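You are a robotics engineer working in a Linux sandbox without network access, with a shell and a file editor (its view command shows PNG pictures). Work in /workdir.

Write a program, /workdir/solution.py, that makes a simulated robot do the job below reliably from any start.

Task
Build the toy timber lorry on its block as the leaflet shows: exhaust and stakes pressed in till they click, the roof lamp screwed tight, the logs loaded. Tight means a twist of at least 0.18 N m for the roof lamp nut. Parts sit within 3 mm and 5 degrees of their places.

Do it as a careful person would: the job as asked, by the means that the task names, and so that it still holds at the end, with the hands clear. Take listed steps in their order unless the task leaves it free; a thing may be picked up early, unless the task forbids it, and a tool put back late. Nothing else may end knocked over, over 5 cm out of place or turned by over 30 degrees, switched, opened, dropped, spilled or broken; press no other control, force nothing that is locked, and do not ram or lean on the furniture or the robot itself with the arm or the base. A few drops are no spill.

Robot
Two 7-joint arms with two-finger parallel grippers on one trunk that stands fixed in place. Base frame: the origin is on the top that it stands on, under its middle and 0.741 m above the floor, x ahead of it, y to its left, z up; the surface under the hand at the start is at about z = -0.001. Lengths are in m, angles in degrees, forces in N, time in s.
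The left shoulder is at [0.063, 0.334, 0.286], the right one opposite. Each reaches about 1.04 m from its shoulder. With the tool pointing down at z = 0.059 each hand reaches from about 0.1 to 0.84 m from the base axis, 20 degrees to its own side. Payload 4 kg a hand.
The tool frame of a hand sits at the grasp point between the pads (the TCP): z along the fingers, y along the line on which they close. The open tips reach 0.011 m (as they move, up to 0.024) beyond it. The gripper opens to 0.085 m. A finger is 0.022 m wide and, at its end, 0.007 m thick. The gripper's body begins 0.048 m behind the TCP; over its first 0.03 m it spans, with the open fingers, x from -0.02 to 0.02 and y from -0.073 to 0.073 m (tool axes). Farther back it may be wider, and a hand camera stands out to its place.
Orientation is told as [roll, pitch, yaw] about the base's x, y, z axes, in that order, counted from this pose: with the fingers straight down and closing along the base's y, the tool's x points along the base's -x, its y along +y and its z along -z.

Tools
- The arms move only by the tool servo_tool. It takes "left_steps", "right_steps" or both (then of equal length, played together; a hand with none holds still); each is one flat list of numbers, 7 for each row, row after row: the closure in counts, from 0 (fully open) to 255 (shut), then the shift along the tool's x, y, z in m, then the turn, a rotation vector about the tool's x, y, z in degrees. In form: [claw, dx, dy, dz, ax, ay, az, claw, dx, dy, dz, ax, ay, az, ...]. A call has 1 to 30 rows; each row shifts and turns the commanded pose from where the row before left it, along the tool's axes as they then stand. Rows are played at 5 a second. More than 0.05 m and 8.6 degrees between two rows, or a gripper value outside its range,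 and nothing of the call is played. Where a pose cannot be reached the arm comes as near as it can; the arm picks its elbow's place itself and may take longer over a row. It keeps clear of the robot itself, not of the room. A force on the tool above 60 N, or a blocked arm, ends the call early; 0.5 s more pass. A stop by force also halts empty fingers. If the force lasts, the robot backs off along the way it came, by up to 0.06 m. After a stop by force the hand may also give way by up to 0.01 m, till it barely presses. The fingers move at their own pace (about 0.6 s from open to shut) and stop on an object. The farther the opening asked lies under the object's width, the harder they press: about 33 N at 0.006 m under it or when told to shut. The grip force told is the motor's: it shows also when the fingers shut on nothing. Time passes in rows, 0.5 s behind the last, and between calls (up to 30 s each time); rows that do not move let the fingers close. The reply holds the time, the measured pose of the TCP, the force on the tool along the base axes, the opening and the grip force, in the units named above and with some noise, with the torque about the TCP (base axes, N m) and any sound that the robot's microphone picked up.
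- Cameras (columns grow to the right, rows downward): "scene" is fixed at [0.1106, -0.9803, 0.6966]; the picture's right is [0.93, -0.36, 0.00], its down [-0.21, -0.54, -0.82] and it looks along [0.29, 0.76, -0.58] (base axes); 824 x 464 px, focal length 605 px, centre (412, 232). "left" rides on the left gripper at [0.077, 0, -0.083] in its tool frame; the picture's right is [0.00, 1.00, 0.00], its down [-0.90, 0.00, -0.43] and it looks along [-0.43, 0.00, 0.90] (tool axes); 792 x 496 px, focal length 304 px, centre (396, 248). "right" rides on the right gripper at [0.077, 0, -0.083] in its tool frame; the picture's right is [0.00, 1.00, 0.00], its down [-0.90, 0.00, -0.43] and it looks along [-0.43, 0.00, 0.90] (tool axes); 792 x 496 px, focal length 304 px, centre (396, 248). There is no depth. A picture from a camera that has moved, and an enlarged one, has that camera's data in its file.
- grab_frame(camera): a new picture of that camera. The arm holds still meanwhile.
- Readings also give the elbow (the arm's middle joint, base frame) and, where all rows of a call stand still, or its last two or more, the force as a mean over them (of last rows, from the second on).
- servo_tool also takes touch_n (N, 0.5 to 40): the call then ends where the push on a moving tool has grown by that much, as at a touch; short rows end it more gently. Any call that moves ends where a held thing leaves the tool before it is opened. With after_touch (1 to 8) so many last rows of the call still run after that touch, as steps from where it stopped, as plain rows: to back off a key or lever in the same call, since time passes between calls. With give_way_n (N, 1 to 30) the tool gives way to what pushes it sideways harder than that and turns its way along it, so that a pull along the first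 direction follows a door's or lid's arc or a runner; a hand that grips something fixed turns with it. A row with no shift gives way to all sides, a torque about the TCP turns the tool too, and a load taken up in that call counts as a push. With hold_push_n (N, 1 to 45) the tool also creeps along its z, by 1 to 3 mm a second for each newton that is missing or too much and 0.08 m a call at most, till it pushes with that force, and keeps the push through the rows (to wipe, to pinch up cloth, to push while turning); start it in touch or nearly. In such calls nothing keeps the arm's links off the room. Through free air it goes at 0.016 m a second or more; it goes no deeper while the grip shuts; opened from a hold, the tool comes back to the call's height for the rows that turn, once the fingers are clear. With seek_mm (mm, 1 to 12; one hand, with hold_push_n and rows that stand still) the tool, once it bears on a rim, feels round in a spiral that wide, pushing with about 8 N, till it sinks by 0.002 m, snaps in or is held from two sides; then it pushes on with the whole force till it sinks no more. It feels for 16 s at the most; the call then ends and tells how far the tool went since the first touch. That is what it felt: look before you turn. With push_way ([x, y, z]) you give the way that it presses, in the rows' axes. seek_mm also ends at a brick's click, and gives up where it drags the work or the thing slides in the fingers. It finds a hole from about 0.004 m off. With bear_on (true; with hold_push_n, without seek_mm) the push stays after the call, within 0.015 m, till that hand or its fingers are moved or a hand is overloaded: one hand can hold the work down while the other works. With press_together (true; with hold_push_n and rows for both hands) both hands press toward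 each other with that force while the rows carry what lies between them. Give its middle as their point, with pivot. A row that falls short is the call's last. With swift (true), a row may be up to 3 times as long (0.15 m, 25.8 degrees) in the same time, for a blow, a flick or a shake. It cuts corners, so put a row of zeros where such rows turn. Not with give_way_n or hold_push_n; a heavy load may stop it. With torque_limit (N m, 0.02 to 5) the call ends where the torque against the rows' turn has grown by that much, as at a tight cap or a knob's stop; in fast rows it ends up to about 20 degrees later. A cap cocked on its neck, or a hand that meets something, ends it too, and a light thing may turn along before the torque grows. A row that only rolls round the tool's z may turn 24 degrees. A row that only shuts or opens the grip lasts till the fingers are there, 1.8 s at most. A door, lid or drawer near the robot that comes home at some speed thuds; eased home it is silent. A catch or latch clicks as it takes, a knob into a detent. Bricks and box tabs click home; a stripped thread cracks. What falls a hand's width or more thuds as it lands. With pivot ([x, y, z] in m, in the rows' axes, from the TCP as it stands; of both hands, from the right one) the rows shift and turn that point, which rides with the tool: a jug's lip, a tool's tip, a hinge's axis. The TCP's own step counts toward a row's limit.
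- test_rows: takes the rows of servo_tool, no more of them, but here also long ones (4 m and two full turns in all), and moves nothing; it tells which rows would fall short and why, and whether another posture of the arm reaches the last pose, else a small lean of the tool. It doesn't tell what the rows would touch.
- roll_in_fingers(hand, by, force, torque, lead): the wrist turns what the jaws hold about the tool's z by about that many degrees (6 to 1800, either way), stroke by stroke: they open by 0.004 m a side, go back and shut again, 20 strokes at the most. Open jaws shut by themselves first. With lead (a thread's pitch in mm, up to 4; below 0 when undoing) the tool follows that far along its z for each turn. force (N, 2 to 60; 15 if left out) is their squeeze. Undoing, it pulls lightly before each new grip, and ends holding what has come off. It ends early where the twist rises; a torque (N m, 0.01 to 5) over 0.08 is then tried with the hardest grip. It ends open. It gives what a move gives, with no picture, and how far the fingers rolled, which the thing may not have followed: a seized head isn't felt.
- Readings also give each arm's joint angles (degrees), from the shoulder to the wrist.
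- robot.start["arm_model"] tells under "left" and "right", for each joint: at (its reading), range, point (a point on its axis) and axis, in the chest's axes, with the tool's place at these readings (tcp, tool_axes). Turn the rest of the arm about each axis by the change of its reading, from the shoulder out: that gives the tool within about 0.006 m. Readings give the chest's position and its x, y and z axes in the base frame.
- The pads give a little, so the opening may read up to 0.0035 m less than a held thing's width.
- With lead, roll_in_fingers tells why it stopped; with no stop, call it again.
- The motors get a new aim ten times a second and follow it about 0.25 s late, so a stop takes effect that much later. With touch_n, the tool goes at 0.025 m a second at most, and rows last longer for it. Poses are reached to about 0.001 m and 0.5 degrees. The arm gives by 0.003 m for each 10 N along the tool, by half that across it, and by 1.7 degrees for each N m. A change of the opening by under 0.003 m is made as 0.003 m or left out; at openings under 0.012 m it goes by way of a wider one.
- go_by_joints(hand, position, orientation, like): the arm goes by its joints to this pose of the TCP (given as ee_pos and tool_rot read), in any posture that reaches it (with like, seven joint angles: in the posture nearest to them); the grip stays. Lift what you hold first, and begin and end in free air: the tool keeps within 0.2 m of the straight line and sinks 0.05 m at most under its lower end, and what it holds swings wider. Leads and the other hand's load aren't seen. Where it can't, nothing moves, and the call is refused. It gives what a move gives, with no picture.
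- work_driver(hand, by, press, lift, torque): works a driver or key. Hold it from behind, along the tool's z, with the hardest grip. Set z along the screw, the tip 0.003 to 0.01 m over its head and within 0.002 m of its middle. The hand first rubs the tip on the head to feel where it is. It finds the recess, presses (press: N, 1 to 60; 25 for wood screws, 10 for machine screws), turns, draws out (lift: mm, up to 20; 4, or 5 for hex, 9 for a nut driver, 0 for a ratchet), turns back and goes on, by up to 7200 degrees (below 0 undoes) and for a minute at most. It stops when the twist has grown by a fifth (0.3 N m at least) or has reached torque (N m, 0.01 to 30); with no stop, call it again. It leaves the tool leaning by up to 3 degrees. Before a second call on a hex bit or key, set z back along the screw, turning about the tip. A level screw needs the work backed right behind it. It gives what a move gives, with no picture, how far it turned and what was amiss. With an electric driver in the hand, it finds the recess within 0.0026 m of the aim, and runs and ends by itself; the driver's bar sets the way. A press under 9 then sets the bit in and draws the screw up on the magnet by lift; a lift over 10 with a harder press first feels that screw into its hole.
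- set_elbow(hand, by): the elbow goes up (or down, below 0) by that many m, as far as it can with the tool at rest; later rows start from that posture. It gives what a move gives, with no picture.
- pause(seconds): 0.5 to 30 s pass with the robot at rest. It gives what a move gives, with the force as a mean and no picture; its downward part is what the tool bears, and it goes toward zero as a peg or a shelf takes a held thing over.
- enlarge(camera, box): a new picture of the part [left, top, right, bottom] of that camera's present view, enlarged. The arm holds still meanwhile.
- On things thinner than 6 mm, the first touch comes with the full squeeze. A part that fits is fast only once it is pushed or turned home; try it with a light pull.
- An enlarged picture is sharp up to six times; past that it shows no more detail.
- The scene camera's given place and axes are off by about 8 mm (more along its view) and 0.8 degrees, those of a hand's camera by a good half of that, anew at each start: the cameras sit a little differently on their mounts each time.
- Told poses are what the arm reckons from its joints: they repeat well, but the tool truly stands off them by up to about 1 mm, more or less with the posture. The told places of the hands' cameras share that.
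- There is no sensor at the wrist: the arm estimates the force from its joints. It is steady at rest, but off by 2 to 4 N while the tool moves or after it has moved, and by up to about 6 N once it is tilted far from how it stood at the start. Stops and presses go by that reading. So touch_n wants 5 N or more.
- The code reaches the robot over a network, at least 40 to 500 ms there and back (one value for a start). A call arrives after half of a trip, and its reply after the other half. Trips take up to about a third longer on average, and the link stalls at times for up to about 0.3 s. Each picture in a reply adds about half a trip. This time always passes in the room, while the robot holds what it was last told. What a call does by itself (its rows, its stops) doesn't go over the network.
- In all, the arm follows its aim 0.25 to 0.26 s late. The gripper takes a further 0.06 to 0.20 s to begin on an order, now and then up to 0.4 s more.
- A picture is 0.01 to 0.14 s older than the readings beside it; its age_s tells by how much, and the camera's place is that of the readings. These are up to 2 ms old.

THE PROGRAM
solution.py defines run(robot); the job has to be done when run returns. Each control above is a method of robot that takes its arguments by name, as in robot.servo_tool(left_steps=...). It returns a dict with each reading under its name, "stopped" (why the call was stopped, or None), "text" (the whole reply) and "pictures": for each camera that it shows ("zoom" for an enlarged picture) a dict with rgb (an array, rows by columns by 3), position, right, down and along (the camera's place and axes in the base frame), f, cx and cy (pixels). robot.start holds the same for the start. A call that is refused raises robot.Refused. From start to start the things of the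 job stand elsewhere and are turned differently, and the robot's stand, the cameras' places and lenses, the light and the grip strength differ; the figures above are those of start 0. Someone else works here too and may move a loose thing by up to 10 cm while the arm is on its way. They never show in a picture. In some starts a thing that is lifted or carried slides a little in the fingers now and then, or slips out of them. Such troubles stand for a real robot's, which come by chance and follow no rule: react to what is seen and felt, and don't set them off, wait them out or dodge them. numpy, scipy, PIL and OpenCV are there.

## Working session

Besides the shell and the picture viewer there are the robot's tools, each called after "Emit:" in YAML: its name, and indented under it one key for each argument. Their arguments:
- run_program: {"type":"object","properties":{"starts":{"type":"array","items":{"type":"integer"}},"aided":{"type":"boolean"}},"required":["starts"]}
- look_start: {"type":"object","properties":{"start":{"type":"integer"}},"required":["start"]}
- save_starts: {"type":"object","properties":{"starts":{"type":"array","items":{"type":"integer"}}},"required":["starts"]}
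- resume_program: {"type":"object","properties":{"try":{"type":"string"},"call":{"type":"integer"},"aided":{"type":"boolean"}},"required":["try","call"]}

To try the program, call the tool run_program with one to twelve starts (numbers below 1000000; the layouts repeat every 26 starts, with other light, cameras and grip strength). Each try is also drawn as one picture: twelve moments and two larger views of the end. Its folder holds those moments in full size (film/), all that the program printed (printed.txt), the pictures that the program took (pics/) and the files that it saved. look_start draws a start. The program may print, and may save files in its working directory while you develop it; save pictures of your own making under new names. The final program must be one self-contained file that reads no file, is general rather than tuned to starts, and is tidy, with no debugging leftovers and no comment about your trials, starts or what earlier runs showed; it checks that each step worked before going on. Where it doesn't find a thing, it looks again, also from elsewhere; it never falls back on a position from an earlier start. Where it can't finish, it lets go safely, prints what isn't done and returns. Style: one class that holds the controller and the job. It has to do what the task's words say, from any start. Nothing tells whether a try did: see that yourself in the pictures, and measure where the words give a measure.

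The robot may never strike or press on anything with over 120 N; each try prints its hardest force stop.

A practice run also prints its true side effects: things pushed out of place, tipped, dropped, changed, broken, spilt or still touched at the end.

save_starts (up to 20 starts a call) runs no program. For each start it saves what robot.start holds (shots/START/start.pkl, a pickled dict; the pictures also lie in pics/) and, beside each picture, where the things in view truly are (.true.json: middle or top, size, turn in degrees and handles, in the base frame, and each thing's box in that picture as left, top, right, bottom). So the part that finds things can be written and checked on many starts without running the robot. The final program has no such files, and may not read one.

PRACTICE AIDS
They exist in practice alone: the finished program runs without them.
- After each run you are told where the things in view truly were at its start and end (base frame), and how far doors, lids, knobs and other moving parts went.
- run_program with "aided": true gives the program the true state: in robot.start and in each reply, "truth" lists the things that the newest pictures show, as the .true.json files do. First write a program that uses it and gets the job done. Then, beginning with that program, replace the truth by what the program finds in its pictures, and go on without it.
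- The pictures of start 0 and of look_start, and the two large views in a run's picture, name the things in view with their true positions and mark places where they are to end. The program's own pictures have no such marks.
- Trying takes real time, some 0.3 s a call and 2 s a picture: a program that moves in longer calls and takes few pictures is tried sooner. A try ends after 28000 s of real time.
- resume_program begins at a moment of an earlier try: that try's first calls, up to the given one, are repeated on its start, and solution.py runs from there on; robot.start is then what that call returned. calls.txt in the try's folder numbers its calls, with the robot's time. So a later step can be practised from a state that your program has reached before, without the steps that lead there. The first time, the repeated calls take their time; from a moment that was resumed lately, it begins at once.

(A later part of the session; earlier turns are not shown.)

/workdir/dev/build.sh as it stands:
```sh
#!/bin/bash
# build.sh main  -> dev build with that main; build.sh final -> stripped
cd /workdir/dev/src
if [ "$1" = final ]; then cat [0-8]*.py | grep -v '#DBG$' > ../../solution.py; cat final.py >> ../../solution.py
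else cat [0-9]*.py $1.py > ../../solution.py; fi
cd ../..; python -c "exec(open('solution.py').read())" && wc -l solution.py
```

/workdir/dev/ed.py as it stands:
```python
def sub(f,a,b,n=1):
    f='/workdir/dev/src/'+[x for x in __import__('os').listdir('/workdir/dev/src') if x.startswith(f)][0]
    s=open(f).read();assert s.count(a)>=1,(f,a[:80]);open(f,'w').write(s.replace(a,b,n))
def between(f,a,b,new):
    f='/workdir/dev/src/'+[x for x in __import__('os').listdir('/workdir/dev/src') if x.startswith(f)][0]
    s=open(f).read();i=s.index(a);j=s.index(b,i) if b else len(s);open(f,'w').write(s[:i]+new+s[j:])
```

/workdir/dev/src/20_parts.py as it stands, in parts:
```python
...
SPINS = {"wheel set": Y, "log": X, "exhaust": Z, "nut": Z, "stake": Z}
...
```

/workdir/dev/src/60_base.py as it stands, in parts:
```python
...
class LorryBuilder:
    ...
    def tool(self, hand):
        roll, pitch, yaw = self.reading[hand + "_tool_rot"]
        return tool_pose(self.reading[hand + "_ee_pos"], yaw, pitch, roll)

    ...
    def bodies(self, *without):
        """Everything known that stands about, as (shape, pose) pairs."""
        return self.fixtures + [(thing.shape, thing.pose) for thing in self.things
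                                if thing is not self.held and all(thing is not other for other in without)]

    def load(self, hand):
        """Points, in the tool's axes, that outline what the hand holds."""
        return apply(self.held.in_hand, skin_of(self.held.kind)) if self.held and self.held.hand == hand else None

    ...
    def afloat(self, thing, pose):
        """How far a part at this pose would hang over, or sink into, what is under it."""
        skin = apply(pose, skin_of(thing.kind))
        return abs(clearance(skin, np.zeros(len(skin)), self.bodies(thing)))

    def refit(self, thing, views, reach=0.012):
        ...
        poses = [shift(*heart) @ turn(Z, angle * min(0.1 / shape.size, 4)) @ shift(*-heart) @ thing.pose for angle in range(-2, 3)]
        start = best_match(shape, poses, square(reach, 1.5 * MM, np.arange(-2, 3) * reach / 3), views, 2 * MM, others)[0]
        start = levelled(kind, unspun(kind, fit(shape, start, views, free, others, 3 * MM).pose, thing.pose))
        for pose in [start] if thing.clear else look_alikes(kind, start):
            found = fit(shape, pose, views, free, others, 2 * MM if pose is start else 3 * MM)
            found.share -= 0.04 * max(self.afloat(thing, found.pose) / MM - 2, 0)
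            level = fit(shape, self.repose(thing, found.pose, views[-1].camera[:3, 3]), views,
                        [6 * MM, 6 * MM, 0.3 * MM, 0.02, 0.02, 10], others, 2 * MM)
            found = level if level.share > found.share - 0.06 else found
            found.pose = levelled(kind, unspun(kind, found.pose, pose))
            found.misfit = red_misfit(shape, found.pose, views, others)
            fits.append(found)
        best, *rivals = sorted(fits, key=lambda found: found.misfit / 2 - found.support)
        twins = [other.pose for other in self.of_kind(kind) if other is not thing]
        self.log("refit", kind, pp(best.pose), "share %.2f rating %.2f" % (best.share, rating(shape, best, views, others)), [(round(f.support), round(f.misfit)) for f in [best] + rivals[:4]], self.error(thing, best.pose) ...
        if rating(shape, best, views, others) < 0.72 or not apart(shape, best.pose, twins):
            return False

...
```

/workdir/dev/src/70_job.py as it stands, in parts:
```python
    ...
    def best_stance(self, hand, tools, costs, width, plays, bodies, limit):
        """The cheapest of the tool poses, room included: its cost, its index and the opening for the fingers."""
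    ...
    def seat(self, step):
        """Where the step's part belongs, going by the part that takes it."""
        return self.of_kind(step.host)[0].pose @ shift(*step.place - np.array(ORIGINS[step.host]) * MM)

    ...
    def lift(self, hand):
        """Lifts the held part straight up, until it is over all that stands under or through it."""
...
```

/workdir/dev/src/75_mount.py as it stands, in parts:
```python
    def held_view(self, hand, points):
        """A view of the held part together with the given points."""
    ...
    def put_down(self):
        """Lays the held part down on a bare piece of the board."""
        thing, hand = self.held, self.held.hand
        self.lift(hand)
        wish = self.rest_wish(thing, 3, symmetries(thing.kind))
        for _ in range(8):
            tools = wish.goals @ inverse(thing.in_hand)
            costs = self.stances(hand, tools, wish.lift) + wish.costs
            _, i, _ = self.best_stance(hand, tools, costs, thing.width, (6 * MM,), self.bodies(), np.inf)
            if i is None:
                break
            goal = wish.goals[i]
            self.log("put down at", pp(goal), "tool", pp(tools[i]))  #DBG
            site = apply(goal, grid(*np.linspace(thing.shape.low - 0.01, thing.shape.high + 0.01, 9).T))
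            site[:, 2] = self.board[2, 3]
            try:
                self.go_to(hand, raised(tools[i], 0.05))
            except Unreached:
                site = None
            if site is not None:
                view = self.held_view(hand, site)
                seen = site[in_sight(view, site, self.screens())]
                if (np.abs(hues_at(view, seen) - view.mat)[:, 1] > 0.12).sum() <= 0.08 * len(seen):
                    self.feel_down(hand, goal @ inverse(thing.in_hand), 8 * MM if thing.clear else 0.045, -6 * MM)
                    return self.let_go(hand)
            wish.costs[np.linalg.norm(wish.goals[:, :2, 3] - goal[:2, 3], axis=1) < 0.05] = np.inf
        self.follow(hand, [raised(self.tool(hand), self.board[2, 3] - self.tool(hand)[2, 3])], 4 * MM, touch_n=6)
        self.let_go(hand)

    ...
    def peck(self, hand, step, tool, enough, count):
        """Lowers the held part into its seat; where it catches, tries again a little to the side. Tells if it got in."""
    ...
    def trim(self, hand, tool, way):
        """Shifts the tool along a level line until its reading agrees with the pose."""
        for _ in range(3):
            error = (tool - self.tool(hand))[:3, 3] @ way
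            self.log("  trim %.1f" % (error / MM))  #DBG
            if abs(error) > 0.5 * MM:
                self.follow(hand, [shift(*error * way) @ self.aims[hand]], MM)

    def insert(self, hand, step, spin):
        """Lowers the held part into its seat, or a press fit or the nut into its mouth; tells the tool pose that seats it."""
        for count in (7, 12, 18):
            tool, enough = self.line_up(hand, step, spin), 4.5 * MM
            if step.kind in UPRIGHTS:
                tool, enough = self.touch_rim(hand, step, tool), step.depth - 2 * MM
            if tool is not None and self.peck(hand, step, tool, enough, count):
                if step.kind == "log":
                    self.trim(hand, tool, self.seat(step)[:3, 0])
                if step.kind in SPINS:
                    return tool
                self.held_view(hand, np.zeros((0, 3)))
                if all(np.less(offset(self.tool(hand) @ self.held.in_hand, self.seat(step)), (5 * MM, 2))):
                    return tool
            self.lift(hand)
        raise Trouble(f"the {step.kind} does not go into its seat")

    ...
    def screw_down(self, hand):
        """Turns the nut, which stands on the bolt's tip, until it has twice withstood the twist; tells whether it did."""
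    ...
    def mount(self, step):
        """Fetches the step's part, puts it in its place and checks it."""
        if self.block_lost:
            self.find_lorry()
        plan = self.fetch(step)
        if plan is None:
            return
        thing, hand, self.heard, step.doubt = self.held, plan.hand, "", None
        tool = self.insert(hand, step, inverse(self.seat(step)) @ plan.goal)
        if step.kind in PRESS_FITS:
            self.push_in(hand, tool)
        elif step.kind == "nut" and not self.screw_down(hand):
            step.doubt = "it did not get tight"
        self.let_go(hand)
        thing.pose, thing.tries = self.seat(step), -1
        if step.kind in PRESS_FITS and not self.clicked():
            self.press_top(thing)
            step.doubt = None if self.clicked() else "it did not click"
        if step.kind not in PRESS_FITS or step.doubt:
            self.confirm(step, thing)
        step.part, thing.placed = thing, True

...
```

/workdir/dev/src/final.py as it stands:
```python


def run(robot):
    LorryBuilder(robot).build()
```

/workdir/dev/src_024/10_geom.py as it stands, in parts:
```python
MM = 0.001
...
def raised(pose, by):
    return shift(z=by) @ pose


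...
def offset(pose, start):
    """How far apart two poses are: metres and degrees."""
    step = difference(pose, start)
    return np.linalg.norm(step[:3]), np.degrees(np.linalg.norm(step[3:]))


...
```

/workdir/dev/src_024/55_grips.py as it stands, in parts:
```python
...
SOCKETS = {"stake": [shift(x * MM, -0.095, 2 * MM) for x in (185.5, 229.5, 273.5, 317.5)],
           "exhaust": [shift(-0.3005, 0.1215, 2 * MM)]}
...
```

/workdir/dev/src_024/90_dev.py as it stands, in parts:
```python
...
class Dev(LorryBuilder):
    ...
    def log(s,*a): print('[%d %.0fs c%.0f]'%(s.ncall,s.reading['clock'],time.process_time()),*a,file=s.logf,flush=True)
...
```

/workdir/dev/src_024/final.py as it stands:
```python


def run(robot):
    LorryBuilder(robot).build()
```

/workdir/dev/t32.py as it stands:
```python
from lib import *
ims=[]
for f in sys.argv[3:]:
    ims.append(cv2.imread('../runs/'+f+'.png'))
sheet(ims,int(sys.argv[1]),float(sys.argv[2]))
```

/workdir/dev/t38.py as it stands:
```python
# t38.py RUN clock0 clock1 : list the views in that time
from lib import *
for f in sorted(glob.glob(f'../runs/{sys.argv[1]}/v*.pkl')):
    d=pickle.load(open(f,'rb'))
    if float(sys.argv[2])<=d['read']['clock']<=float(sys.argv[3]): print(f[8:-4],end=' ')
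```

```bash
cd /workdir/dev; cat > s.sh <<'EOF'
#!/bin/bash
# s.sh RUN_startS FROM TO [n] : the log between two steps, in short
awk "/STEP $2/{p=1} /STEP $3/{p=0} p" /workdir/runs/$1/log.txt | grep -v 'TOUCH\|HEARD\|host' | awk '/plan|refit/{last=$0; next} /gripped|TROUBLE/{print last} {print}' | sed 's/^\[\([0-9]*\) \([0-9]*s\) c[0-9]*\]/\1/' | cut -c1-165 | head -${4:-70}
EOF
chmod +x s.sh; ./s.sh 025_start22 exhaust bonnet; ./s.sh 025_start22 cab nut;  ./s.sh 025_start2 cab nut; ./s.sh 025_start23 underframe wheel
```

```text
232 === STEP exhaust [ 0.009 -0.019  0.054]
239 plan exhaust left 1.0 grip (0.0 0.0 54.0 | 180.0 0.0 180.0) pick (417.3 305.8 59.6 | -180.0 0.0 16.3) put (332.4 4.3 111.7 | 180.0 -0.3 -103.8) 28
243 gripped exhaust width 13.5 of 14.0 off (-0.2 0.8 0.1 | 0.1 0.1 -0.1) 26.1
249 in hand exhaust (-0.1 0.1 -0.3 | 0.1 0.1 0.0) 0.76
249 lorry (-0.1 -0.3 -0.7 | 0.3 -0.4 0.0) 0.83
253 in hand exhaust (-0.1 0.0 0.1 | -0.2 0.1 -0.0) 0.78
253 lorry (0.1 -0.4 0.6 | 0.1 -0.1 0.0) 0.84
256   down (-0.1 -0.3 -9.8 | -0.1 -0.2 0.0) [2.0, 0.2, 3.2]
256   rim error -0.2
260   down (0.2 0.3 -8.8 | -0.1 -0.2 0.0) [1.7, -1.1, 3.5]
263   down (0.2 0.4 -8.5 | -0.0 -0.2 0.0) [2.4, -1.4, 0.4]
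266   down (-0.1 -0.1 -9.1 | -0.1 -0.2 0.0) [2.1, -1.1, 0.7]
269   down (-0.0 0.5 -9.7 | 0.1 0.2 0.1) [2.2, -1.1, 2.2]
272   down (-0.1 -0.2 -8.8 | 0.1 0.2 0.1) [0.5, 0.0, 2.5]
275   down (-0.5 0.1 -9.9 | -0.1 -0.2 -0.4) [2.1, -0.2, 1.2]
278   down (0.9 0.2 -8.7 | -0.0 -0.1 0.1) [2.3, -0.3, 2.3]
283 in hand exhaust (-0.1 -0.0 0.1 | -0.1 0.1 -0.0) 0.74
283 lorry (0.5 0.6 -0.8 | 0.2 -0.1 -0.0) 0.82
287 in hand exhaust (-0.0 0.0 0.0 | -0.1 -0.0 0.0) 0.78
287 lorry (-0.0 -0.3 0.5 | 0.0 0.1 0.0) 0.83
290   down (0.4 0.0 -10.3 | -0.0 -0.1 -0.3) [-0.1, -1.2, 3.2]
290   rim error 0.3
294   down (-0.2 0.4 -8.2 | -0.2 0.3 0.2) [1.4, -1.0, 1.8]
297   down (0.4 0.1 -8.0 | -0.0 -0.1 0.2) [1.1, -0.5, 1.3]
300   down (0.2 0.2 -9.3 | 0.1 -0.1 0.2) [1.7, -0.2, 0.1]
303   down (-0.3 0.2 -9.1 | -0.1 0.4 -0.3) [0.5, 1.2, 1.5]
306   down (-0.3 -0.3 -0.9 | -0.0 0.1 0.1) [1.3, 0.2, 2.4]
307   push 4 (0.3 0.3 -0.7 | -0.0 0.1 0.1) [-0.2, 2.3, 12.3] 
308   push 7 (0.3 0.3 -0.6 | 0.2 0.2 -0.0) [-0.2, 2.4, 16.0] 
309   push 10 (0.2 0.8 1.4 | 0.2 0.2 -0.0) [-1.2, 4.4, 20.2] heard: snap
355 === STEP cab [0.045 0.    0.064]
368 plan cab right 0.2 grip (0.0 0.0 48.0 | 180.0 0.0 0.0) pick (339.7 209.9 51.9 | 180.0 0.0 63.6) put (311.1 37.0 115.7 | -179.2 0.0 96.1) 71
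372 gripped cab width 56.4 of 57.2 off (-0.1 0.2 -0.6 | -0.2 -0.2 0.1) 26.0
377 in hand cab (-0.6 -0.0 -0.5 | -0.1 0.2 0.1) 0.92
377 lorry (0.3 -0.1 -0.4 | -0.1 0.2 0.1) 0.84
381 in hand cab (-0.0 -0.0 0.0 | -0.1 -0.0 0.0) 0.96
381 lorry (-0.6 -0.0 -0.1 | -0.0 0.1 -0.1) 0.84
384   down (-0.4 -1.1 -66.1 | 0.1 -0.0 -0.1) [0.3, 0.2, 0.5]
387   down (-0.9 -0.5 -66.1 | 0.1 -0.0 -0.1) [-0.1, 0.5, -0.7]
390   down (-0.7 -1.2 -54.4 | 0.1 -0.0 -0.1) [-0.9, 0.5, -0.7]
392   walls [ 1.564 -1.037]
395   down (-0.4 -1.5 -54.2 | 0.2 -0.0 -0.1) [-0.7, 0.8, 0.1]
398   down (-0.7 -1.0 -54.2 | -0.1 0.3 -0.1) [-0.4, 0.6, -0.2]
401   down (-0.3 -0.8 -54.6 | -0.1 0.3 -0.1) [-1.1, 0.1, -0.1]
404   down (-0.6 -0.9 -54.2 | -0.0 -0.1 -0.2) [-1.5, 1.0, 0.4]
407   down (-0.4 -1.0 -54.1 | -0.0 -0.2 -0.2) [-0.9, 0.4, 0.6]
410   down (-0.8 -0.9 -54.7 | 0.1 -0.1 0.2) [-2.0, 0.7, 0.5]
413   down (-0.4 -1.3 -54.1 | -0.0 0.1 -0.1) [-2.0, 0.9, 0.8]
416   down (-0.4 -0.8 -54.2 | -0.0 0.1 -0.1) [-2.2, -0.3, 0.2]
419   down (-0.5 -0.5 -53.6 | -0.0 0.1 -0.1) [-1.8, 0.5, -1.0]
422   down (-0.7 -1.2 -54.3 | 0.4 -0.1 0.1) [-1.9, -0.1, 1.1]
425   down (-0.5 -1.2 -53.9 | 0.4 -0.0 0.1) [-1.7, 0.7, 0.9]
428   down (-0.1 -1.1 -54.1 | -0.1 -0.1 0.1) [-1.6, -0.5, 0.4]
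431   down (-0.7 -1.1 -54.3 | 0.2 0.1 0.1) [-2.4, -0.6, 0.2]
434   down (-1.0 -1.2 -54.2 | 0.1 0.1 0.1) [-2.2, 0.0, 0.8]
437   down (-0.6 -0.7 -53.3 | 0.1 0.0 -0.4) [-1.4, 1.1, -1.1]
440   down (-0.9 -1.5 -54.2 | -0.0 -0.0 -0.1) [-1.5, 0.2, -0.2]
443   down (-0.0 -1.2 -54.2 | -0.0 -0.0 -0.1) [-1.5, 0.8, 0.6]
446   down (-0.5 -1.0 -54.2 | -0.0 -0.0 -0.1) [-1.5, -0.3, -0.2]
450   down (-0.2 -0.4 -8.7 | -0.0 0.2 -0.2) [-1.4, 0.9, 0.0]
453   down (-0.6 -0.1 -1.2 | -0.0 0.2 -0.1) [-1.1, 0.7, 1.4]
455 in hand cab (0.0 0.0 -0.1 | 0.2 0.2 0.0) 0.83
460 SITS cab (-0.1 0.4 1.0 | -0.8 -0.3 0.2) 0.97
310 === STEP cab [0.045 0.    0.064]
318 plan cab right 0.8 grip (0.0 0.0 48.0 | 180.0 0.0 0.0) pick (475.1 215.4 50.4 | -180.0 0.0 107.0) put (331.0 39.5 115.0 | -179.2 0.3 88.1) 71
322 gripped cab width 56.8 of 57.2 off (-0.5 0.7 0.1 | 0.1 0.0 -0.1) 30.5
327 in hand cab (-0.2 0.0 -0.0 | 0.2 0.0 0.3) 0.90
327 lorry (0.2 0.1 -0.1 | 0.0 -0.1 0.0) 0.75
331 in hand cab (-0.0 -0.0 -0.0 | -0.2 -0.1 -0.1) 0.90
331 lorry (0.6 -0.4 0.4 | -0.0 -0.1 -0.0) 0.77
334   down (-0.4 -0.7 -52.4 | -0.1 -0.2 -0.2) [2.1, -1.6, 3.5]
336   walls [ 0.138 -1.962]
340   down (0.0 -0.8 -6.1 | -0.3 -0.1 -0.1) [-0.8, -0.1, 3.4]
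343   down (0.2 -0.5 -5.9 | -0.1 -0.0 0.3) [0.4, -0.3, 2.0]
346   down (-0.2 0.0 -5.9 | -0.1 -0.0 -0.3) [-0.2, -0.6, 3.8]
349   down (0.4 -0.6 -6.1 | -0.1 -0.0 0.3) [-0.3, 1.0, 4.0]
352   down (-0.1 -0.1 -5.8 | -0.1 -0.0 -0.3) [-1.5, -1.3, 1.7]
355   down (0.3 -0.1 -6.1 | 0.0 -0.0 0.2) [0.9, -0.3, 3.4]
358   down (-0.2 -0.5 -5.9 | -0.1 -0.0 -0.3) [-0.6, -0.8, 2.2]
361   down (-0.7 0.2 -5.9 | 0.0 -0.1 0.2) [-0.3, -2.0, 1.8]
366 in hand cab (-0.4 0.0 6.3 | 0.2 0.2 -0.1) 0.95
366 lorry (-0.4 -0.1 -0.6 | 0.0 0.1 0.2) 0.79
370 in hand cab (0.0 -0.0 -0.0 | -0.2 -0.1 -0.0) 0.93
370 lorry (-0.1 -0.4 0.4 | 0.0 -0.0 -0.0) 0.80
373   down (-0.2 -0.6 -63.7 | 0.0 -0.0 0.3) [-0.8, -1.9, 1.4]
376   down (0.4 -0.7 -64.5 | 0.0 -0.1 -0.2) [-1.0, 0.8, 2.4]
379   down (-0.3 -0.8 -52.9 | 0.0 0.1 0.3) [0.5, -0.7, 3.6]
381   walls [ 0.828 -1.778]
384   down (-0.1 -0.6 -52.7 | 0.0 0.1 0.3) [0.6, -0.5, 1.9]
387   down (-0.2 -0.5 -52.0 | 0.0 0.0 -0.2) [-1.2, 0.8, 1.6]
390   down (-0.4 -1.5 -52.5 | 0.0 0.1 0.3) [2.0, -0.8, 3.0]
393   down (0.1 -1.0 -52.5 | 0.0 0.0 -0.2) [0.1, -0.8, 2.8]
397   down (-0.6 -0.8 -0.1 | 0.0 0.2 0.3) [-1.0, 1.8, 4.1]
399 in hand cab (0.0 -0.0 -0.0 | -0.0 0.1 -0.1) 0.80
404 SITS cab (-1.7 0.5 -0.1 | -0.8 0.1 -0.2) 0.94
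51 === STEP underframe [0.   0.   0.03]
60 plan underframe right 0.6 grip (5.0 0.0 28.1 | 180.0 0.0 180.0) pick (437.5 74.0 32.4 | -180.0 -0.0 75.7) put (323.0 60.1 61.6 | 180.0 0.0 -94.4) 54
64 gripped underframe width 40.0 of 40.0 off (-0.3 0.3 -0.2 | -0.0 -0.1 -0.2) 24.3
69 in hand underframe (-0.6 0.0 -0.3 | 0.1 -0.1 0.2) 0.91
69 lorry (-0.3 -0.3 -0.7 | 0.1 -0.0 0.1) 0.97
73 in hand underframe (-0.0 0.0 -0.0 | 0.0 0.0 0.0) 0.91
73 lorry (0.6 0.4 0.3 | 0.0 -0.0 -0.0) 0.97
76   down (0.4 -0.3 -9.4 | 0.0 0.1 -0.2) [0.4, 0.2, -1.3]
79   down (0.8 -0.2 -9.4 | 0.0 0.1 0.3) [1.0, -0.1, -1.0]
82   down (-0.3 0.2 -9.4 | 0.0 0.1 -0.2) [2.5, -0.9, -1.0]
85   down (-0.1 0.3 -10.7 | 0.0 0.1 -0.2) [1.6, -0.6, -2.9]
88   down (0.3 -1.1 -8.0 | 0.0 0.1 0.1) [1.1, -2.0, -1.5]
91   down (0.0 0.5 -9.5 | -0.1 -0.0 -0.1) [2.2, -0.9, -1.0]
94   down (-0.2 0.2 -10.9 | -0.2 -0.0 -0.1) [0.7, 0.3, -0.4]
100 in hand underframe (0.1 -0.0 -0.1 | -0.1 -0.3 -0.1) 0.91
100 lorry (-0.6 -0.3 -0.3 | 0.0 -0.0 0.0) 0.96
104 in hand underframe (-0.0 -0.0 0.0 | -0.1 0.0 0.0) 0.90
104 lorry (0.4 0.5 0.4 | 0.0 -0.0 -0.0) 0.97
107   down (0.4 -0.1 -9.4 | -0.0 -0.0 -0.0) [0.9, -1.7, -3.2]
110   down (0.6 -0.1 -9.5 | -0.0 -0.0 -0.0) [1.4, -1.6, -1.4]
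113   down (0.0 -0.1 -1.9 | -0.0 -0.0 -0.0) [0.2, 0.6, -2.2]
115 in hand underframe (0.1 -0.0 -0.0 | 0.1 -0.1 -0.0) 0.91
120 SITS underframe (-0.9 -0.6 1.4 | -0.3 -0.0 0.1) 0.85
```

```bash
cd /workdir/dev; ./s.sh 025_start4 deck exhaust | grep -v 'lorry\|in hand' ; sed -n 350,368p ../runs/025_start4/log.txt | grep -v 'lorry\|in hand\|host' | cut -c1-190; ./s.sh 025_start21 exhaust bonnet
```

```text
171 === STEP deck [0.    0.    0.052]
184 plan deck left 9.4 grip (8.0 0.0 25.8 | 180.0 -15.0 180.0) pick (193.2 -273.2 27.8 | -174.9 -12.6 -101.4) put (348.5 -173.8 82.7 | -179.7 -14.7 -75.3) 72
188 gripped deck width 57.9 of 58.0 off (0.2 0.7 -0.3 | -0.1 -0.0 0.0) 31.5
190   > servo_tool | stopped in row 3 (left hand): the held thing left the tool
190 DROPPED deck [ 0.193 -0.274  0.069]
195 found deck (193.7 -280.0 2.5 | -5.3 -2.4 80.1) False err [-0.3 -0.2 -0. ] yaw 0 tilt 6
199 refit deck (193.6 -280.0 2.0 | -4.9 -2.3 80.2) share 0.93 rating 1.03 [(216, 0), (189, 0), (104, 0), (53, 0)] err [-0.4 -0.3 -0.6] yaw 0 tilt 6
199 TROUBLE the deck slipped out 
207 plan deck left 9.4 grip (8.0 0.0 25.8 | 180.0 -15.0 180.0) pick (192.9 -272.6 28.0 | -174.9 -12.6 -101.2) put (348.5 -173.8 82.7 | -179.7 -14.7 -75.3) 72
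211 gripped deck width 57.9 of 58.0 off (-0.2 0.0 0.1 | 0.0 0.1 -0.3) 31.1
214   > servo_tool | stopped in row 6 (left hand): the held thing left the tool
214 DROPPED deck [ 0.25  -0.214  0.153]
219 found deck (227.9 -254.1 5.2 | -0.0 0.0 88.2) False err [-0.1 -0.1  0.7] yaw 0 tilt 0
223 refit deck (227.7 -253.9 4.5 | 0.0 0.0 88.2) share 0.92 rating 0.97 [(210, 0), (184, 0), (101, 0), (49, 0)] err [-0.3  0.1 -0. ] yaw 0 tilt 0
223 TROUBLE the deck slipped out 
231 plan deck left 2.2 grip (21.0 0.0 24.3 | 180.0 0.0 180.0) pick (228.8 -232.6 28.7 | 180.0 -0.0 -91.9) put (345.2 -161.2 81.3 | -179.7 0.3 -75.3) 72
235 gripped deck width 57.9 of 58.0 off (-0.2 -0.5 0.5 | -0.2 0.3 -0.1) 31.8
247   down (0.8 0.8 -64.5 | 0.0 0.3 0.0) [0.0, -1.2, -1.2]
249   walls [ 1.249 -0.768]
253   down (0.6 0.3 -0.3 | -0.1 0.4 0.0) [-1.2, 1.5, 1.8]
260 SITS deck (-0.8 -0.1 0.7 | -0.1 0.2 -0.1) 0.98
[655 1275s c108] refit log (240.9 -481.2 1.9 | 0.0 -0.0 91.5) share 0.52 rating 0.77 [(4, 0)] err [-1.1 -0.2 -1.1] yaw -179 tilt 0
[655 1275s c110] plan log right 7.8 grip (6.0 0.0 -22.4 | 0.0 -15.0 0.0) pick (241.0 -487.2 24.3 | 180.0 15.0 -88.5) put (364.5 -229.7 117.8 | -179.8 15.0 105.3) 30
[659 1280s c110] refit log (242.1 -481.4 3.1 | -0.0 0.0 90.0) share 0.85 rating 1.10 [(107, 0)] err [ 0.1 -0.4  0.1] yaw 180 tilt 0
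[659 1280s c112] plan log right 7.4 grip (6.0 0.0 22.4 | 180.0 15.0 0.0) pick (242.1 -487.4 25.5 | -180.0 15.0 -90.0) put (364.5 -229.7 117.8 | -179.8 15.0 105.3) 30
[663 1288s c112] gripped log width 16.3 of 16.3 off (-0.3 -0.2 -0.2 | -0.0 0.2 -0.1) 31.8
[664 1289s c112]   > servo_tool | stopped in row 4 (right hand): the held thing left the tool
[664 1289s c112] DROPPED log [ 0.242 -0.487  0.041]
[669 1298s c112] found log (241.1 -483.1 1.5 | -7.7 0.2 90.0) False err [ 0.1 -0.1 -1.5] yaw -180 tilt 6
[673 1304s c113] refit log (241.3 -483.5 2.7 | -0.0 0.0 90.0) share 0.89 rating 1.14 [(59, 0)] err [ 0.3 -0.5 -0.3] yaw 180 tilt 6
[673 1304s c113] TROUBLE the log slipped out 
[673 1304s c115] plan log right 7.4 grip (-6.0 0.0 22.4 | 180.0 15.0 180.0) pick (241.3 -489.4 25.1 | -180.0 15.0 -90.0) put (364.5 -229.7 117.8 | -179.8 15.0 105.3) 30
[678 1313s c115] refit log (241.2 -482.9 2.4 | 0.0 -0.0 89.9) share 0.78 rating 1.03 [(44, 0)] err [ 0.2  0.1 -0.6] yaw 180 tilt 6
[678 1313s c116] plan log right 7.6 grip (6.0 0.0 -22.4 | 0.0 -15.0 0.0) pick (241.2 -488.9 24.8 | -180.0 15.0 -90.1) put (364.5 -229.7 117.8 | -179.8 15.0 105.3) 30
[682 1318s c116] refit log (241.1 -483.2 3.0 | 0.0 0.0 90.0) share 0.88 rating 1.13 [(117, 0)] err [ 0.1 -0.2  0. ] yaw 180 tilt 6
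[682 1318s c118] plan log right 7.4 grip (6.0 0.0 -22.4 | 0.0 -15.0 0.0) pick (241.1 -489.2 25.4 | -180.0 15.0 -90.0) put (364.5 -229.7 117.8 | -179.8 15.0 105.3) 30
[686 1326s c118] gripped log width 16.3 of 16.3 off (0.2 0.3 -0.4 | 0.1 0.1 -0.0) 31.5
243 === STEP exhaust [ 0.009 -0.019  0.054]
255 plan exhaust right 0.1 grip (0.0 0.0 54.0 | 180.0 0.0 180.0) pick (424.2 188.4 56.4 | 180.0 -0.0 21.6) put (367.9 -119.7 109.1 | 179.8 0.4 -8.1) 28
259 gripped exhaust width 13.7 of 14.0 off (-0.2 -0.3 0.5 | -0.2 -0.0 0.1) 38.1
262   > servo_tool | stopped in row 9 (right hand): the held thing left the tool
262 DROPPED exhaust [ 0.42  -0.011  0.127]
267 found exhaust (433.9 41.3 8.6 | 107.6 86.0 16.7) False 
271 refit exhaust (434.5 41.3 7.4 | -180.0 90.0 89.0) share 0.95 rating 1.20 [(56, 0), (18, 0)] 
271 TROUBLE the exhaust slipped out 
287 plan exhaust right 34.4 grip (22.5 0.0 38.0 | 180.0 90.0 0.0) pick (433.2 2.7 30.2 | 180.0 0.0 89.1) put (445.3 -4.6 29.5 | -180.0 -0.0 101.6) 28
291 gripped exhaust width 14.0 of 14.0 off (0.5 -0.2 0.1 | 0.2 0.0 -0.3) 38.2
295 put down at (437.6 32.6 7.0 | 118.1 -90.0 -16.5) tool (445.2 -4.1 29.4 | -180.0 -0.0 101.6)
299 in hand exhaust (-0.2 -0.1 -1.3 | 0.0 0.3 0.1) 0.74
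302   down (-0.3 0.2 0.5 | 0.1 0.3 -0.2) [-0.1, -0.1, 1.1]
314 plan exhaust right 10.6 grip (-21.6 -0.0 48.3 | 180.0 -45.0 0.0) pick (447.7 -12.3 29.6 | 180.0 45.0 -78.2) put (379.2 -138.1 103.4 | -179.4 -45.0 121.5) 28
318 gripped exhaust width 13.7 of 14.0 off (-0.3 -0.8 -0.0 | 0.1 0.1 -0.1) 37.9
321   > servo_tool | stopped in row 28 (right hand): the held thing left the tool
321 DROPPED exhaust [ 0.444 -0.113  0.137]
327 found exhaust (425.6 -246.7 7.0 | 0.5 89.5 103.3) False 
331 refit exhaust (408.0 -171.3 3.6 | 0.0 -86.7 103.1) share 0.66 rating 0.91 [(11, 0), (10, 0)] 
331 TROUBLE the exhaust slipped out 
337 found exhaust (414.9 -85.4 8.7 | 92.4 79.3 113.9) False 
341 refit exhaust (415.0 -85.1 7.7 | 0.0 90.0 21.7) share 0.93 rating 1.18 [(54, 0), (-4, 0)] 
341 TROUBLE the exhaust is not where it was 
361 plan exhaust left 34.4 grip (22.5 0.0 38.0 | 0.0 -90.0 0.0) pick (449.0 -71.6 30.0 | 180.0 0.0 21.5) put (445.3 -4.6 29.5 | 180.0 0.0 -78.4) 28
365 gripped exhaust width 14.0 of 14.0 off (-0.5 -0.1 -0.2 | -0.1 -0.2 -0.1) 37.5
369 put down at (437.6 32.6 7.0 | 118.1 -90.0 -16.5) tool (445.2 -4.1 29.7 | 180.0 0.0 -78.4)
372 in hand exhaust (0.1 0.0 -0.2 | 0.0 -0.2 0.1) 0.77
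375   down (0.2 0.4 -0.7 | -0.1 0.1 0.1) [0.8, -0.5, 1.6]
389 plan exhaust right 10.8 grip (21.6 0.0 48.3 | 180.0 45.0 0.0) pick (445.9 -15.9 29.3 | 180.0 -45.0 101.7) put (375.9 -139.8 103.4 | 179.4 45.0 -68.5) 28
393 gripped exhaust width 13.7 of 14.0 off (-0.5 0.3 0.1 | 0.2 0.0 0.1) 38.0
398 in hand exhaust (-0.1 -0.1 0.0 | -0.1 0.1 0.1) 0.72
398 lorry (0.1 -2.1 1.4 | -0.4 -0.1 -0.0) 0.88
402 in hand exhaust (0.1 -0.0 -0.1 | -0.0 -0.0 0.0) 0.74
402 lorry (-0.4 -0.4 -0.2 | -0.2 -0.0 -0.0) 0.88
405   down (-6.5 -0.4 -7.1 | -0.4 0.1 -0.2) [0.4, 1.4, 2.1]
405   rim error -0.3
409   down (-6.1 -0.1 -5.3 | 0.0 -0.0 -0.1) [0.2, 2.4, 0.7]
412   down (-5.8 -0.2 -5.7 | 0.0 -0.0 -0.1) [0.8, 1.9, 0.5]
415   down (-1.2 -0.0 -0.2 | 0.1 -0.1 -0.1) [0.6, 2.5, 2.1]
416   push 4 (-0.2 0.1 -0.6 | 0.1 -0.6 -0.2) [-0.2, 1.3, 13.3] 
417   push 7 (0.6 -0.1 0.5 | 0.0 -0.8 0.0) [-0.5, 3.0, 18.0] heard: snap
```

```bash
cd /workdir/dev; sed -n 295,308p ../runs/025_start17/log.txt | cut -c1-190; echo; sed -n 287,306p ../runs/025_start24/log.txt | grep -v host | cut -c1-190; grep -h trim ../runs/025_*/log.txt | awk '{printf "%s ", $NF; if (NR%3==0) printf "| "}'; grep -h short ../runs/025_*/log.txt | cut -c1-120
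```

```text
[543 1091s c61] refit log (378.2 -295.3 10.9 | -0.0 0.0 7.1) share 0.94 rating 1.19 [(65, 0)] err [-0.8 -2.3 -0.1] yaw 0 tilt 11
[543 1091s c61] plan log left 2.0 grip (0.0 0.0 22.0 | 180.0 0.0 0.0) pick (378.2 -295.3 32.9 | 180.0 0.0 7.1) put (345.8 -93.9 97.6 | -179.9 -0.0 85.0) 30
[548 1097s c62] refit log (378.2 -294.7 10.9 | 0.0 -0.0 7.2) share 0.92 rating 1.17 [(128, 0)] err [-0.8 -1.7 -0.1] yaw 0 tilt 11
[548 1097s c62] plan log left 1.9 grip (0.0 0.0 22.0 | 180.0 0.0 180.0) pick (378.2 -294.7 32.8 | 180.0 -0.0 7.2) put (345.8 -93.9 97.6 | 179.9 0.0 -95.0) 30
[551 1103s c62]   > servo_tool | stopped in row 4 (left hand): TOUCH
[551 1103s c62]   short (-1.9 5.8 -9.8 | -1.0 0.3 0.2)
[552 1104s c62] TROUBLE the fingers do not get down to the log 
[552 1104s c63] plan log left 4.5 grip (12.0 0.0 22.0 | 180.0 0.0 180.0) pick (138.8 -123.1 21.6 | -177.9 -0.6 -110.6) put (344.8 -105.8 97.6 | -179.9 -0.0 85.0) 30
[556 1111s c63] refit log (135.0 -134.9 1.1 | 0.0 0.0 69.3) share 0.98 rating 1.23 [(73, 0)] err [ 0.  -0.9  0.1] yaw -1 tilt 0
[556 1111s c63] plan log left 2.6 grip (0.0 0.0 22.0 | 180.0 0.0 180.0) pick (135.0 -134.9 23.1 | -180.0 -0.0 -110.7) put (345.8 -93.9 97.6 | 179.9 0.0 -95.0) 30
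[560 1115s c64] refit log (134.5 -135.0 1.4 | -0.0 0.0 69.4) share 0.99 rating 1.24 [(147, 0)] err [-0.5 -1.   0.4] yaw -1 tilt 0
[560 1115s c64] plan log left 2.3 grip (0.0 0.0 22.0 | 180.0 0.0 0.0) pick (134.5 -135.0 23.4 | -180.0 -0.0 -110.6) put (345.8 -93.9 97.6 | -179.9 -0.0 85.0) 30
[564 1122s c64] gripped log width 16.3 of 16.3 off (0.4 -0.1 0.1 | -0.2 -0.0 -0.0) 34.5
[570 1137s c64] in hand log (-0.4 -0.1 0.3 | 0.0 1.7 0.2) 0.83

[528 1063s c55] plan log left 2.9 grip (0.0 0.0 22.0 | 180.0 0.0 180.0) pick (150.4 -122.8 28.6 | 180.0 -3.2 18.3) put (339.7 -24.2 96.9 | 179.9 -0.0 -90.4) 30
[531 1071s c56] refit log (150.9 -122.8 1.4 | -0.0 0.0 18.1) share 0.85 rating 1.10 [(85, 0)] err [ 0.9  0.2 -5.6] yaw 0 tilt 15
[531 1071s c56] plan log left 2.2 grip (0.0 0.0 22.0 | 180.0 0.0 0.0) pick (150.9 -122.8 23.3 | 180.0 0.0 18.1) put (339.7 -24.2 96.9 | -179.9 0.0 89.6) 30
[535 1078s c56] gripped log width 16.1 of 16.3 off (0.1 0.2 0.1 | -0.0 -0.1 -0.1) 39.5
[541 1086s c56] in hand log (-3.0 -0.0 -5.1 | -0.0 7.2 -0.1) 0.87
[541 1086s c56] lorry (-0.0 0.3 -0.3 | 0.0 -0.1 0.2) 0.92
[546 1091s c56] in hand log (0.2 -0.0 -0.8 | 0.0 -0.0 0.0) 0.86
[546 1091s c56] lorry (0.2 -0.1 0.6 | -0.1 -0.1 -0.0) 0.89
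[546 1091s c56] TROUBLE the log lies badly in the fingers 
[549 1099s c57]   > servo_tool | stopped in row 25 (left hand): TOUCH
[552 1103s c57] plan log left 0.7 grip (0.0 0.0 22.0 | 180.0 0.0 0.0) pick (340.0 -24.5 98.4 | -179.8 -0.2 89.6) put (339.5 -24.5 97.1 | -180.0 -0.2 89.6) 30
[556 1107s c57] refit log (338.1 -24.5 75.3 | 0.0 -0.0 89.5) share 0.93 rating 1.18 [(65, 0)] err [0.1 0.5 0.3] yaw -1 tilt 24
[556 1107s c58] plan log left 0.8 grip (0.0 0.0 22.0 | 180.0 0.0 0.0) pick (338.1 -24.5 97.3 | 180.0 -0.0 89.5) put (339.5 -24.5 97.1 | -180.0 -0.2 89.6) 30
[560 1112s c58] refit log (338.3 -24.3 75.2 | 0.0 -0.0 89.5) share 0.93 rating 1.18 [(130, 0)] err [0.3 0.7 0.2] yaw -0 tilt 24
[560 1112s c59] plan log left 0.8 grip (0.0 0.0 22.0 | 180.0 0.0 180.0) pick (338.3 -24.3 97.2 | 180.0 -0.0 89.5) put (339.5 -24.5 97.1 | 180.0 0.2 -90.4) 30
[564 1118s c59] gripped log width 16.3 of 16.3 off (0.0 -0.1 0.2 | -0.0 -0.0 0.2) 38.3
[569 1128s c59] in hand log (-0.3 0.1 1.3 | 0.0 -1.1 -0.1) 0.90
[569 1128s c59] lorry (0.2 -0.0 -0.3 | 0.1 0.1 0.0) 0.91
-0.5 0.9 -0.7 | 1.6 0.0 0.0 | 1.2 1.1 -0.4 | 1.0 -0.4 -0.4 | -0.3 -0.3 -0.3 | 1.2 -0.1 -0.1 | -0.1 -0.1 -0.1 | 0.6 0.6 0.5 | 0.8 -0.8 0.7 | -0.3 -0.3 -0.3 | -0.1 -0.1 -0.1 | -0.0 -0.0 -0.0 | 0.1 0.1 0.1 | 0.2 0.2 0.2 | 1.4 -0.0 -0.0 | 0.0 0.0 0.0 | 1.2 0.2 0.2 | 0.9 0.8 -0.3 | -0.5 -0.4 -0.4 | 0.2 0.2 0.2 | 0.2 0.2 0.2 | 0.4 0.4 0.4 | -0.8 0.1 0.1 | -0.7 0.0 0.0 | -0.4 -0.4 -0.4 | 0.6 -0.2 -0.2 | -0.2 -0.2 -0.2 | 0.1 0.1 0.1 | -0.8 0.0 0.0 | 0.4 0.4 0.4 | 0.8 -0.1 -0.1 | -1.7 1.0 -0.2 | -0.0 -0.0 -0.0 | 0.2 0.2 0.2 | -0.8 0.5 0.4 | [551 1103s c62]   short (-1.9 5.8 -9.8 | -1.0 0.3 0.2)
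[130 283s c30]   short (-0.3 1.4 0.7 | -0.1 0.0 -0.0)
```

```bash
cd /workdir/dev; sed -n 336,346p ../runs/025_start17/log.txt | cut -c1-190; V=$(python t38.py 025_start17 1085 1100); echo $V; python - <<'EOF'
import pickle,glob
for f in sorted(glob.glob('/workdir/runs/025_start17/v0[67]*.pkl')):
    d=pickle.load(open(f,'rb'));r=d['read']
    if 1080<r['clock']<1140: print(f[-8:],r['clock'],r['left_ee_pos'],r['left_joint angles'],r['left_elbow'],r['right_elbow'],r['left_contact_force'],[t['centre'] for t in d['truth'] if t['name']=='toy log'])
EOF
python t32.py 2 0.7 $V
```

```text
[618 1212s c74] SITS log (-0.7 1.1 -0.6 | 0.0 -1.9 -0.3) 0.57
[618 1212s c74] === STEP log [-0.057  0.     0.086]
[618 1212s c75] plan log left 2.8 grip (0.0 0.0 23.2 | 180.0 0.0 180.0) pick (378.2 -294.7 34.0 | -180.0 0.0 -172.8) put (338.1 -92.9 113.6 | -179.8 0.0 -95.0) 30
[623 1225s c75] refit log (392.7 -311.3 10.4 | 0.0 -0.0 6.3) share 0.12 rating -0.27 [(-57, 0)] err [ 13.7 -18.3  -0.6] yaw -1 tilt 11
[627 1232s c76] found log (432.2 -323.9 11.9 | -5.5 2.1 166.7) False err [ 0.2 -0.9  0.9] yaw 180 tilt 56
[631 1236s c76] refit log (433.1 -323.5 11.8 | 0.0 -0.0 166.7) share 0.96 rating 1.21 [(69, 0)] err [ 1.1 -0.5  0.8] yaw 180 tilt 56
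[631 1236s c76] TROUBLE the log is not where it was 
[631 1236s c77] plan log right 3.4 grip (0.0 0.0 23.2 | 180.0 0.0 0.0) pick (433.1 -323.5 34.9 | 180.0 0.0 -13.3) put (338.1 -92.9 113.6 | 179.8 -0.0 85.0) 30
[639 1258s c77] refit log (433.0 -322.9 11.2 | -0.0 -0.0 166.9) share 0.95 rating 1.20 [(68, 0)] err [1.  0.1 0.2] yaw 180 tilt 56
[639 1258s c78] plan log right 3.2 grip (0.0 0.0 23.2 | 180.0 0.0 180.0) pick (433.0 -322.9 34.4 | 180.0 0.0 -13.1) put (338.1 -92.9 113.6 | -179.8 0.0 -95.0) 30
[643 1263s c78] refit log (433.0 -322.8 10.9 | 0.0 0.0 166.9) share 0.95 rating 1.20 [(137, 0)] err [ 1.   0.2 -0.1] yaw 180 tilt 56
025_start17/v073 025_start17/v074
v073.pkl 1091.2 [0.3238, -0.2207, 0.1228] [77.6, 52.5, 29.6, 62.8, -23.9, 71.3, -57.4] [0.1379, 0.004, 0.5399] [0.1158, -0.3941, 0.698] [0.9, 0.4, 0.7] [[0.135, -0.134, 0.001], [0.145, -0.267, 0.001], [0.379, -0.293, 0.011]]
v074.pkl 1096.9 [0.3785, -0.2954, 0.0886] [67.9, 68.4, 21.9, 30.4, -20.3, 83.1, -64.2] [0.2131, -0.0311, 0.4378] [0.1158, -0.3941, 0.698] [0.3, 0.7, 0.7] [[0.135, -0.134, 0.001], [0.145, -0.267, 0.001], [0.379, -0.293, 0.011]]
v075.pkl 1111.1 [0.2252, -0.1177, 0.1108] [66.8, 34.4, -5.1, 98.5, 5.5, 45.4, 35.8] [0.158, 0.114, 0.6331] [0.1158, -0.3941, 0.698] [0.4, 0.6, 1.0] [[0.135, -0.134, 0.001], [0.145, -0.267, 0.001], [0.432, -0.323, 0.011]]
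v076.pkl 1115.3 [0.1348, -0.1348, 0.0789] [77.0, 38.0, -5.8, 99.1, 5.3, 43.3, 25.1] [0.1239, 0.0792, 0.618] [0.1158, -0.3941, 0.698] [0.0, 1.1, 0.6] [[0.135, -0.134, 0.001], [0.145, -0.267, 0.001], [0.432, -0.323, 0.011]]
v077.pkl 1137.3 [0.4032, -0.1288, 0.1651] [75.1, 47.9, 45.6, 71.3, -33.5, 74.4, -114.9] [0.148, 0.0269, 0.5651] [0.1158, -0.3941, 0.698] [0.6, 1.1, 0.2] [[0.403, -0.128, 0.143], [0.145, -0.267, 0.001], [0.432, -0.323, 0.011]]
```

View /workdir/dev/m.png

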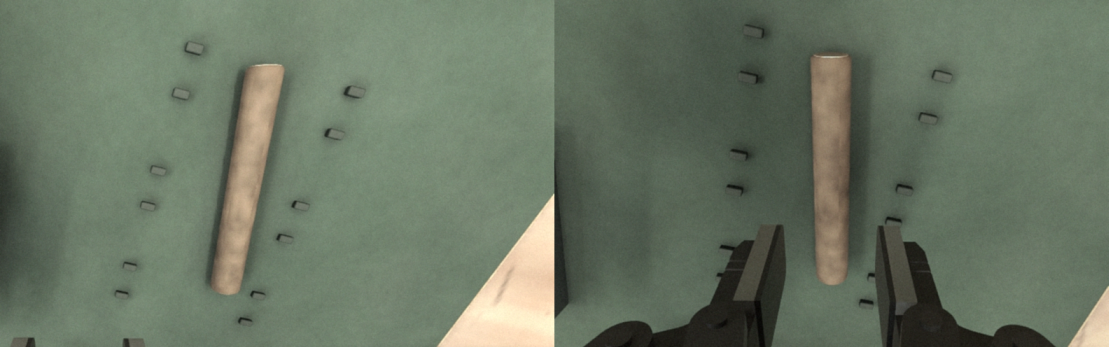

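```bash
cd /workdir/dev; cat > /tmp/e.py <<'EOF'
from ed import *
sub('75','''            if tool is not None and self.peck(hand, step, tool, enough, count):
                if step.kind == "log":
                    self.trim(hand, tool, self.seat(step)[:3, 0])
                if step.kind in SPINS:
                    return tool
                self.held_view(hand, np.zeros((0, 3)))
                if all(np.less(offset(self.tool(hand) @ self.held.in_hand, self.seat(step)), (5 * MM, 2))):
                    return tool
            self.lift(hand)
''','''            got_in = tool is not None and self.peck(hand, step, tool, enough, count)
            if step.kind not in SPINS:
                self.held_view(hand, np.zeros((0, 3)))
                metres, degrees = offset(self.tool(hand) @ self.held.in_hand, self.seat(step))
                got_in = metres < (5 if got_in else 2.5) * MM and degrees < 2
            if got_in:
                return tool
            self.lift(hand)
''')
sub('75','''        elif step.kind == "nut" and not self.screw_down(hand):''','''        elif step.kind == "log":
            self.trim(hand, tool, self.seat(step)[:3, 0])
        elif step.kind == "nut" and not self.screw_down(hand):''')
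sub('75','''            _, i, _ = self.best_stance(hand, tools, costs, thing.width, (6 * MM,), self.bodies(), np.inf)
            if i is None:
                break
''','''            for fall in (0, 6 * MM, 0.015, 0.03):
                _, i, _ = self.best_stance(hand, raised(tools, fall), costs, thing.width, (6 * MM,), self.bodies(), np.inf)
                if i is not None:
                    break
            else:
                break
''')
sub('60','''            found = level if level.share > found.share - 0.06 else found
''','''            sunk = 0 if kind in SOCKETS else 0.04 * max(self.afloat(thing, level.pose) / MM - 3, 0)
            found = level if level.share - sunk > found.share - 0.06 else found
''')
EOF
PYTHONPATH=. python /tmp/e.py; ./build.sh drop
```

```text
2116 solution.py
```

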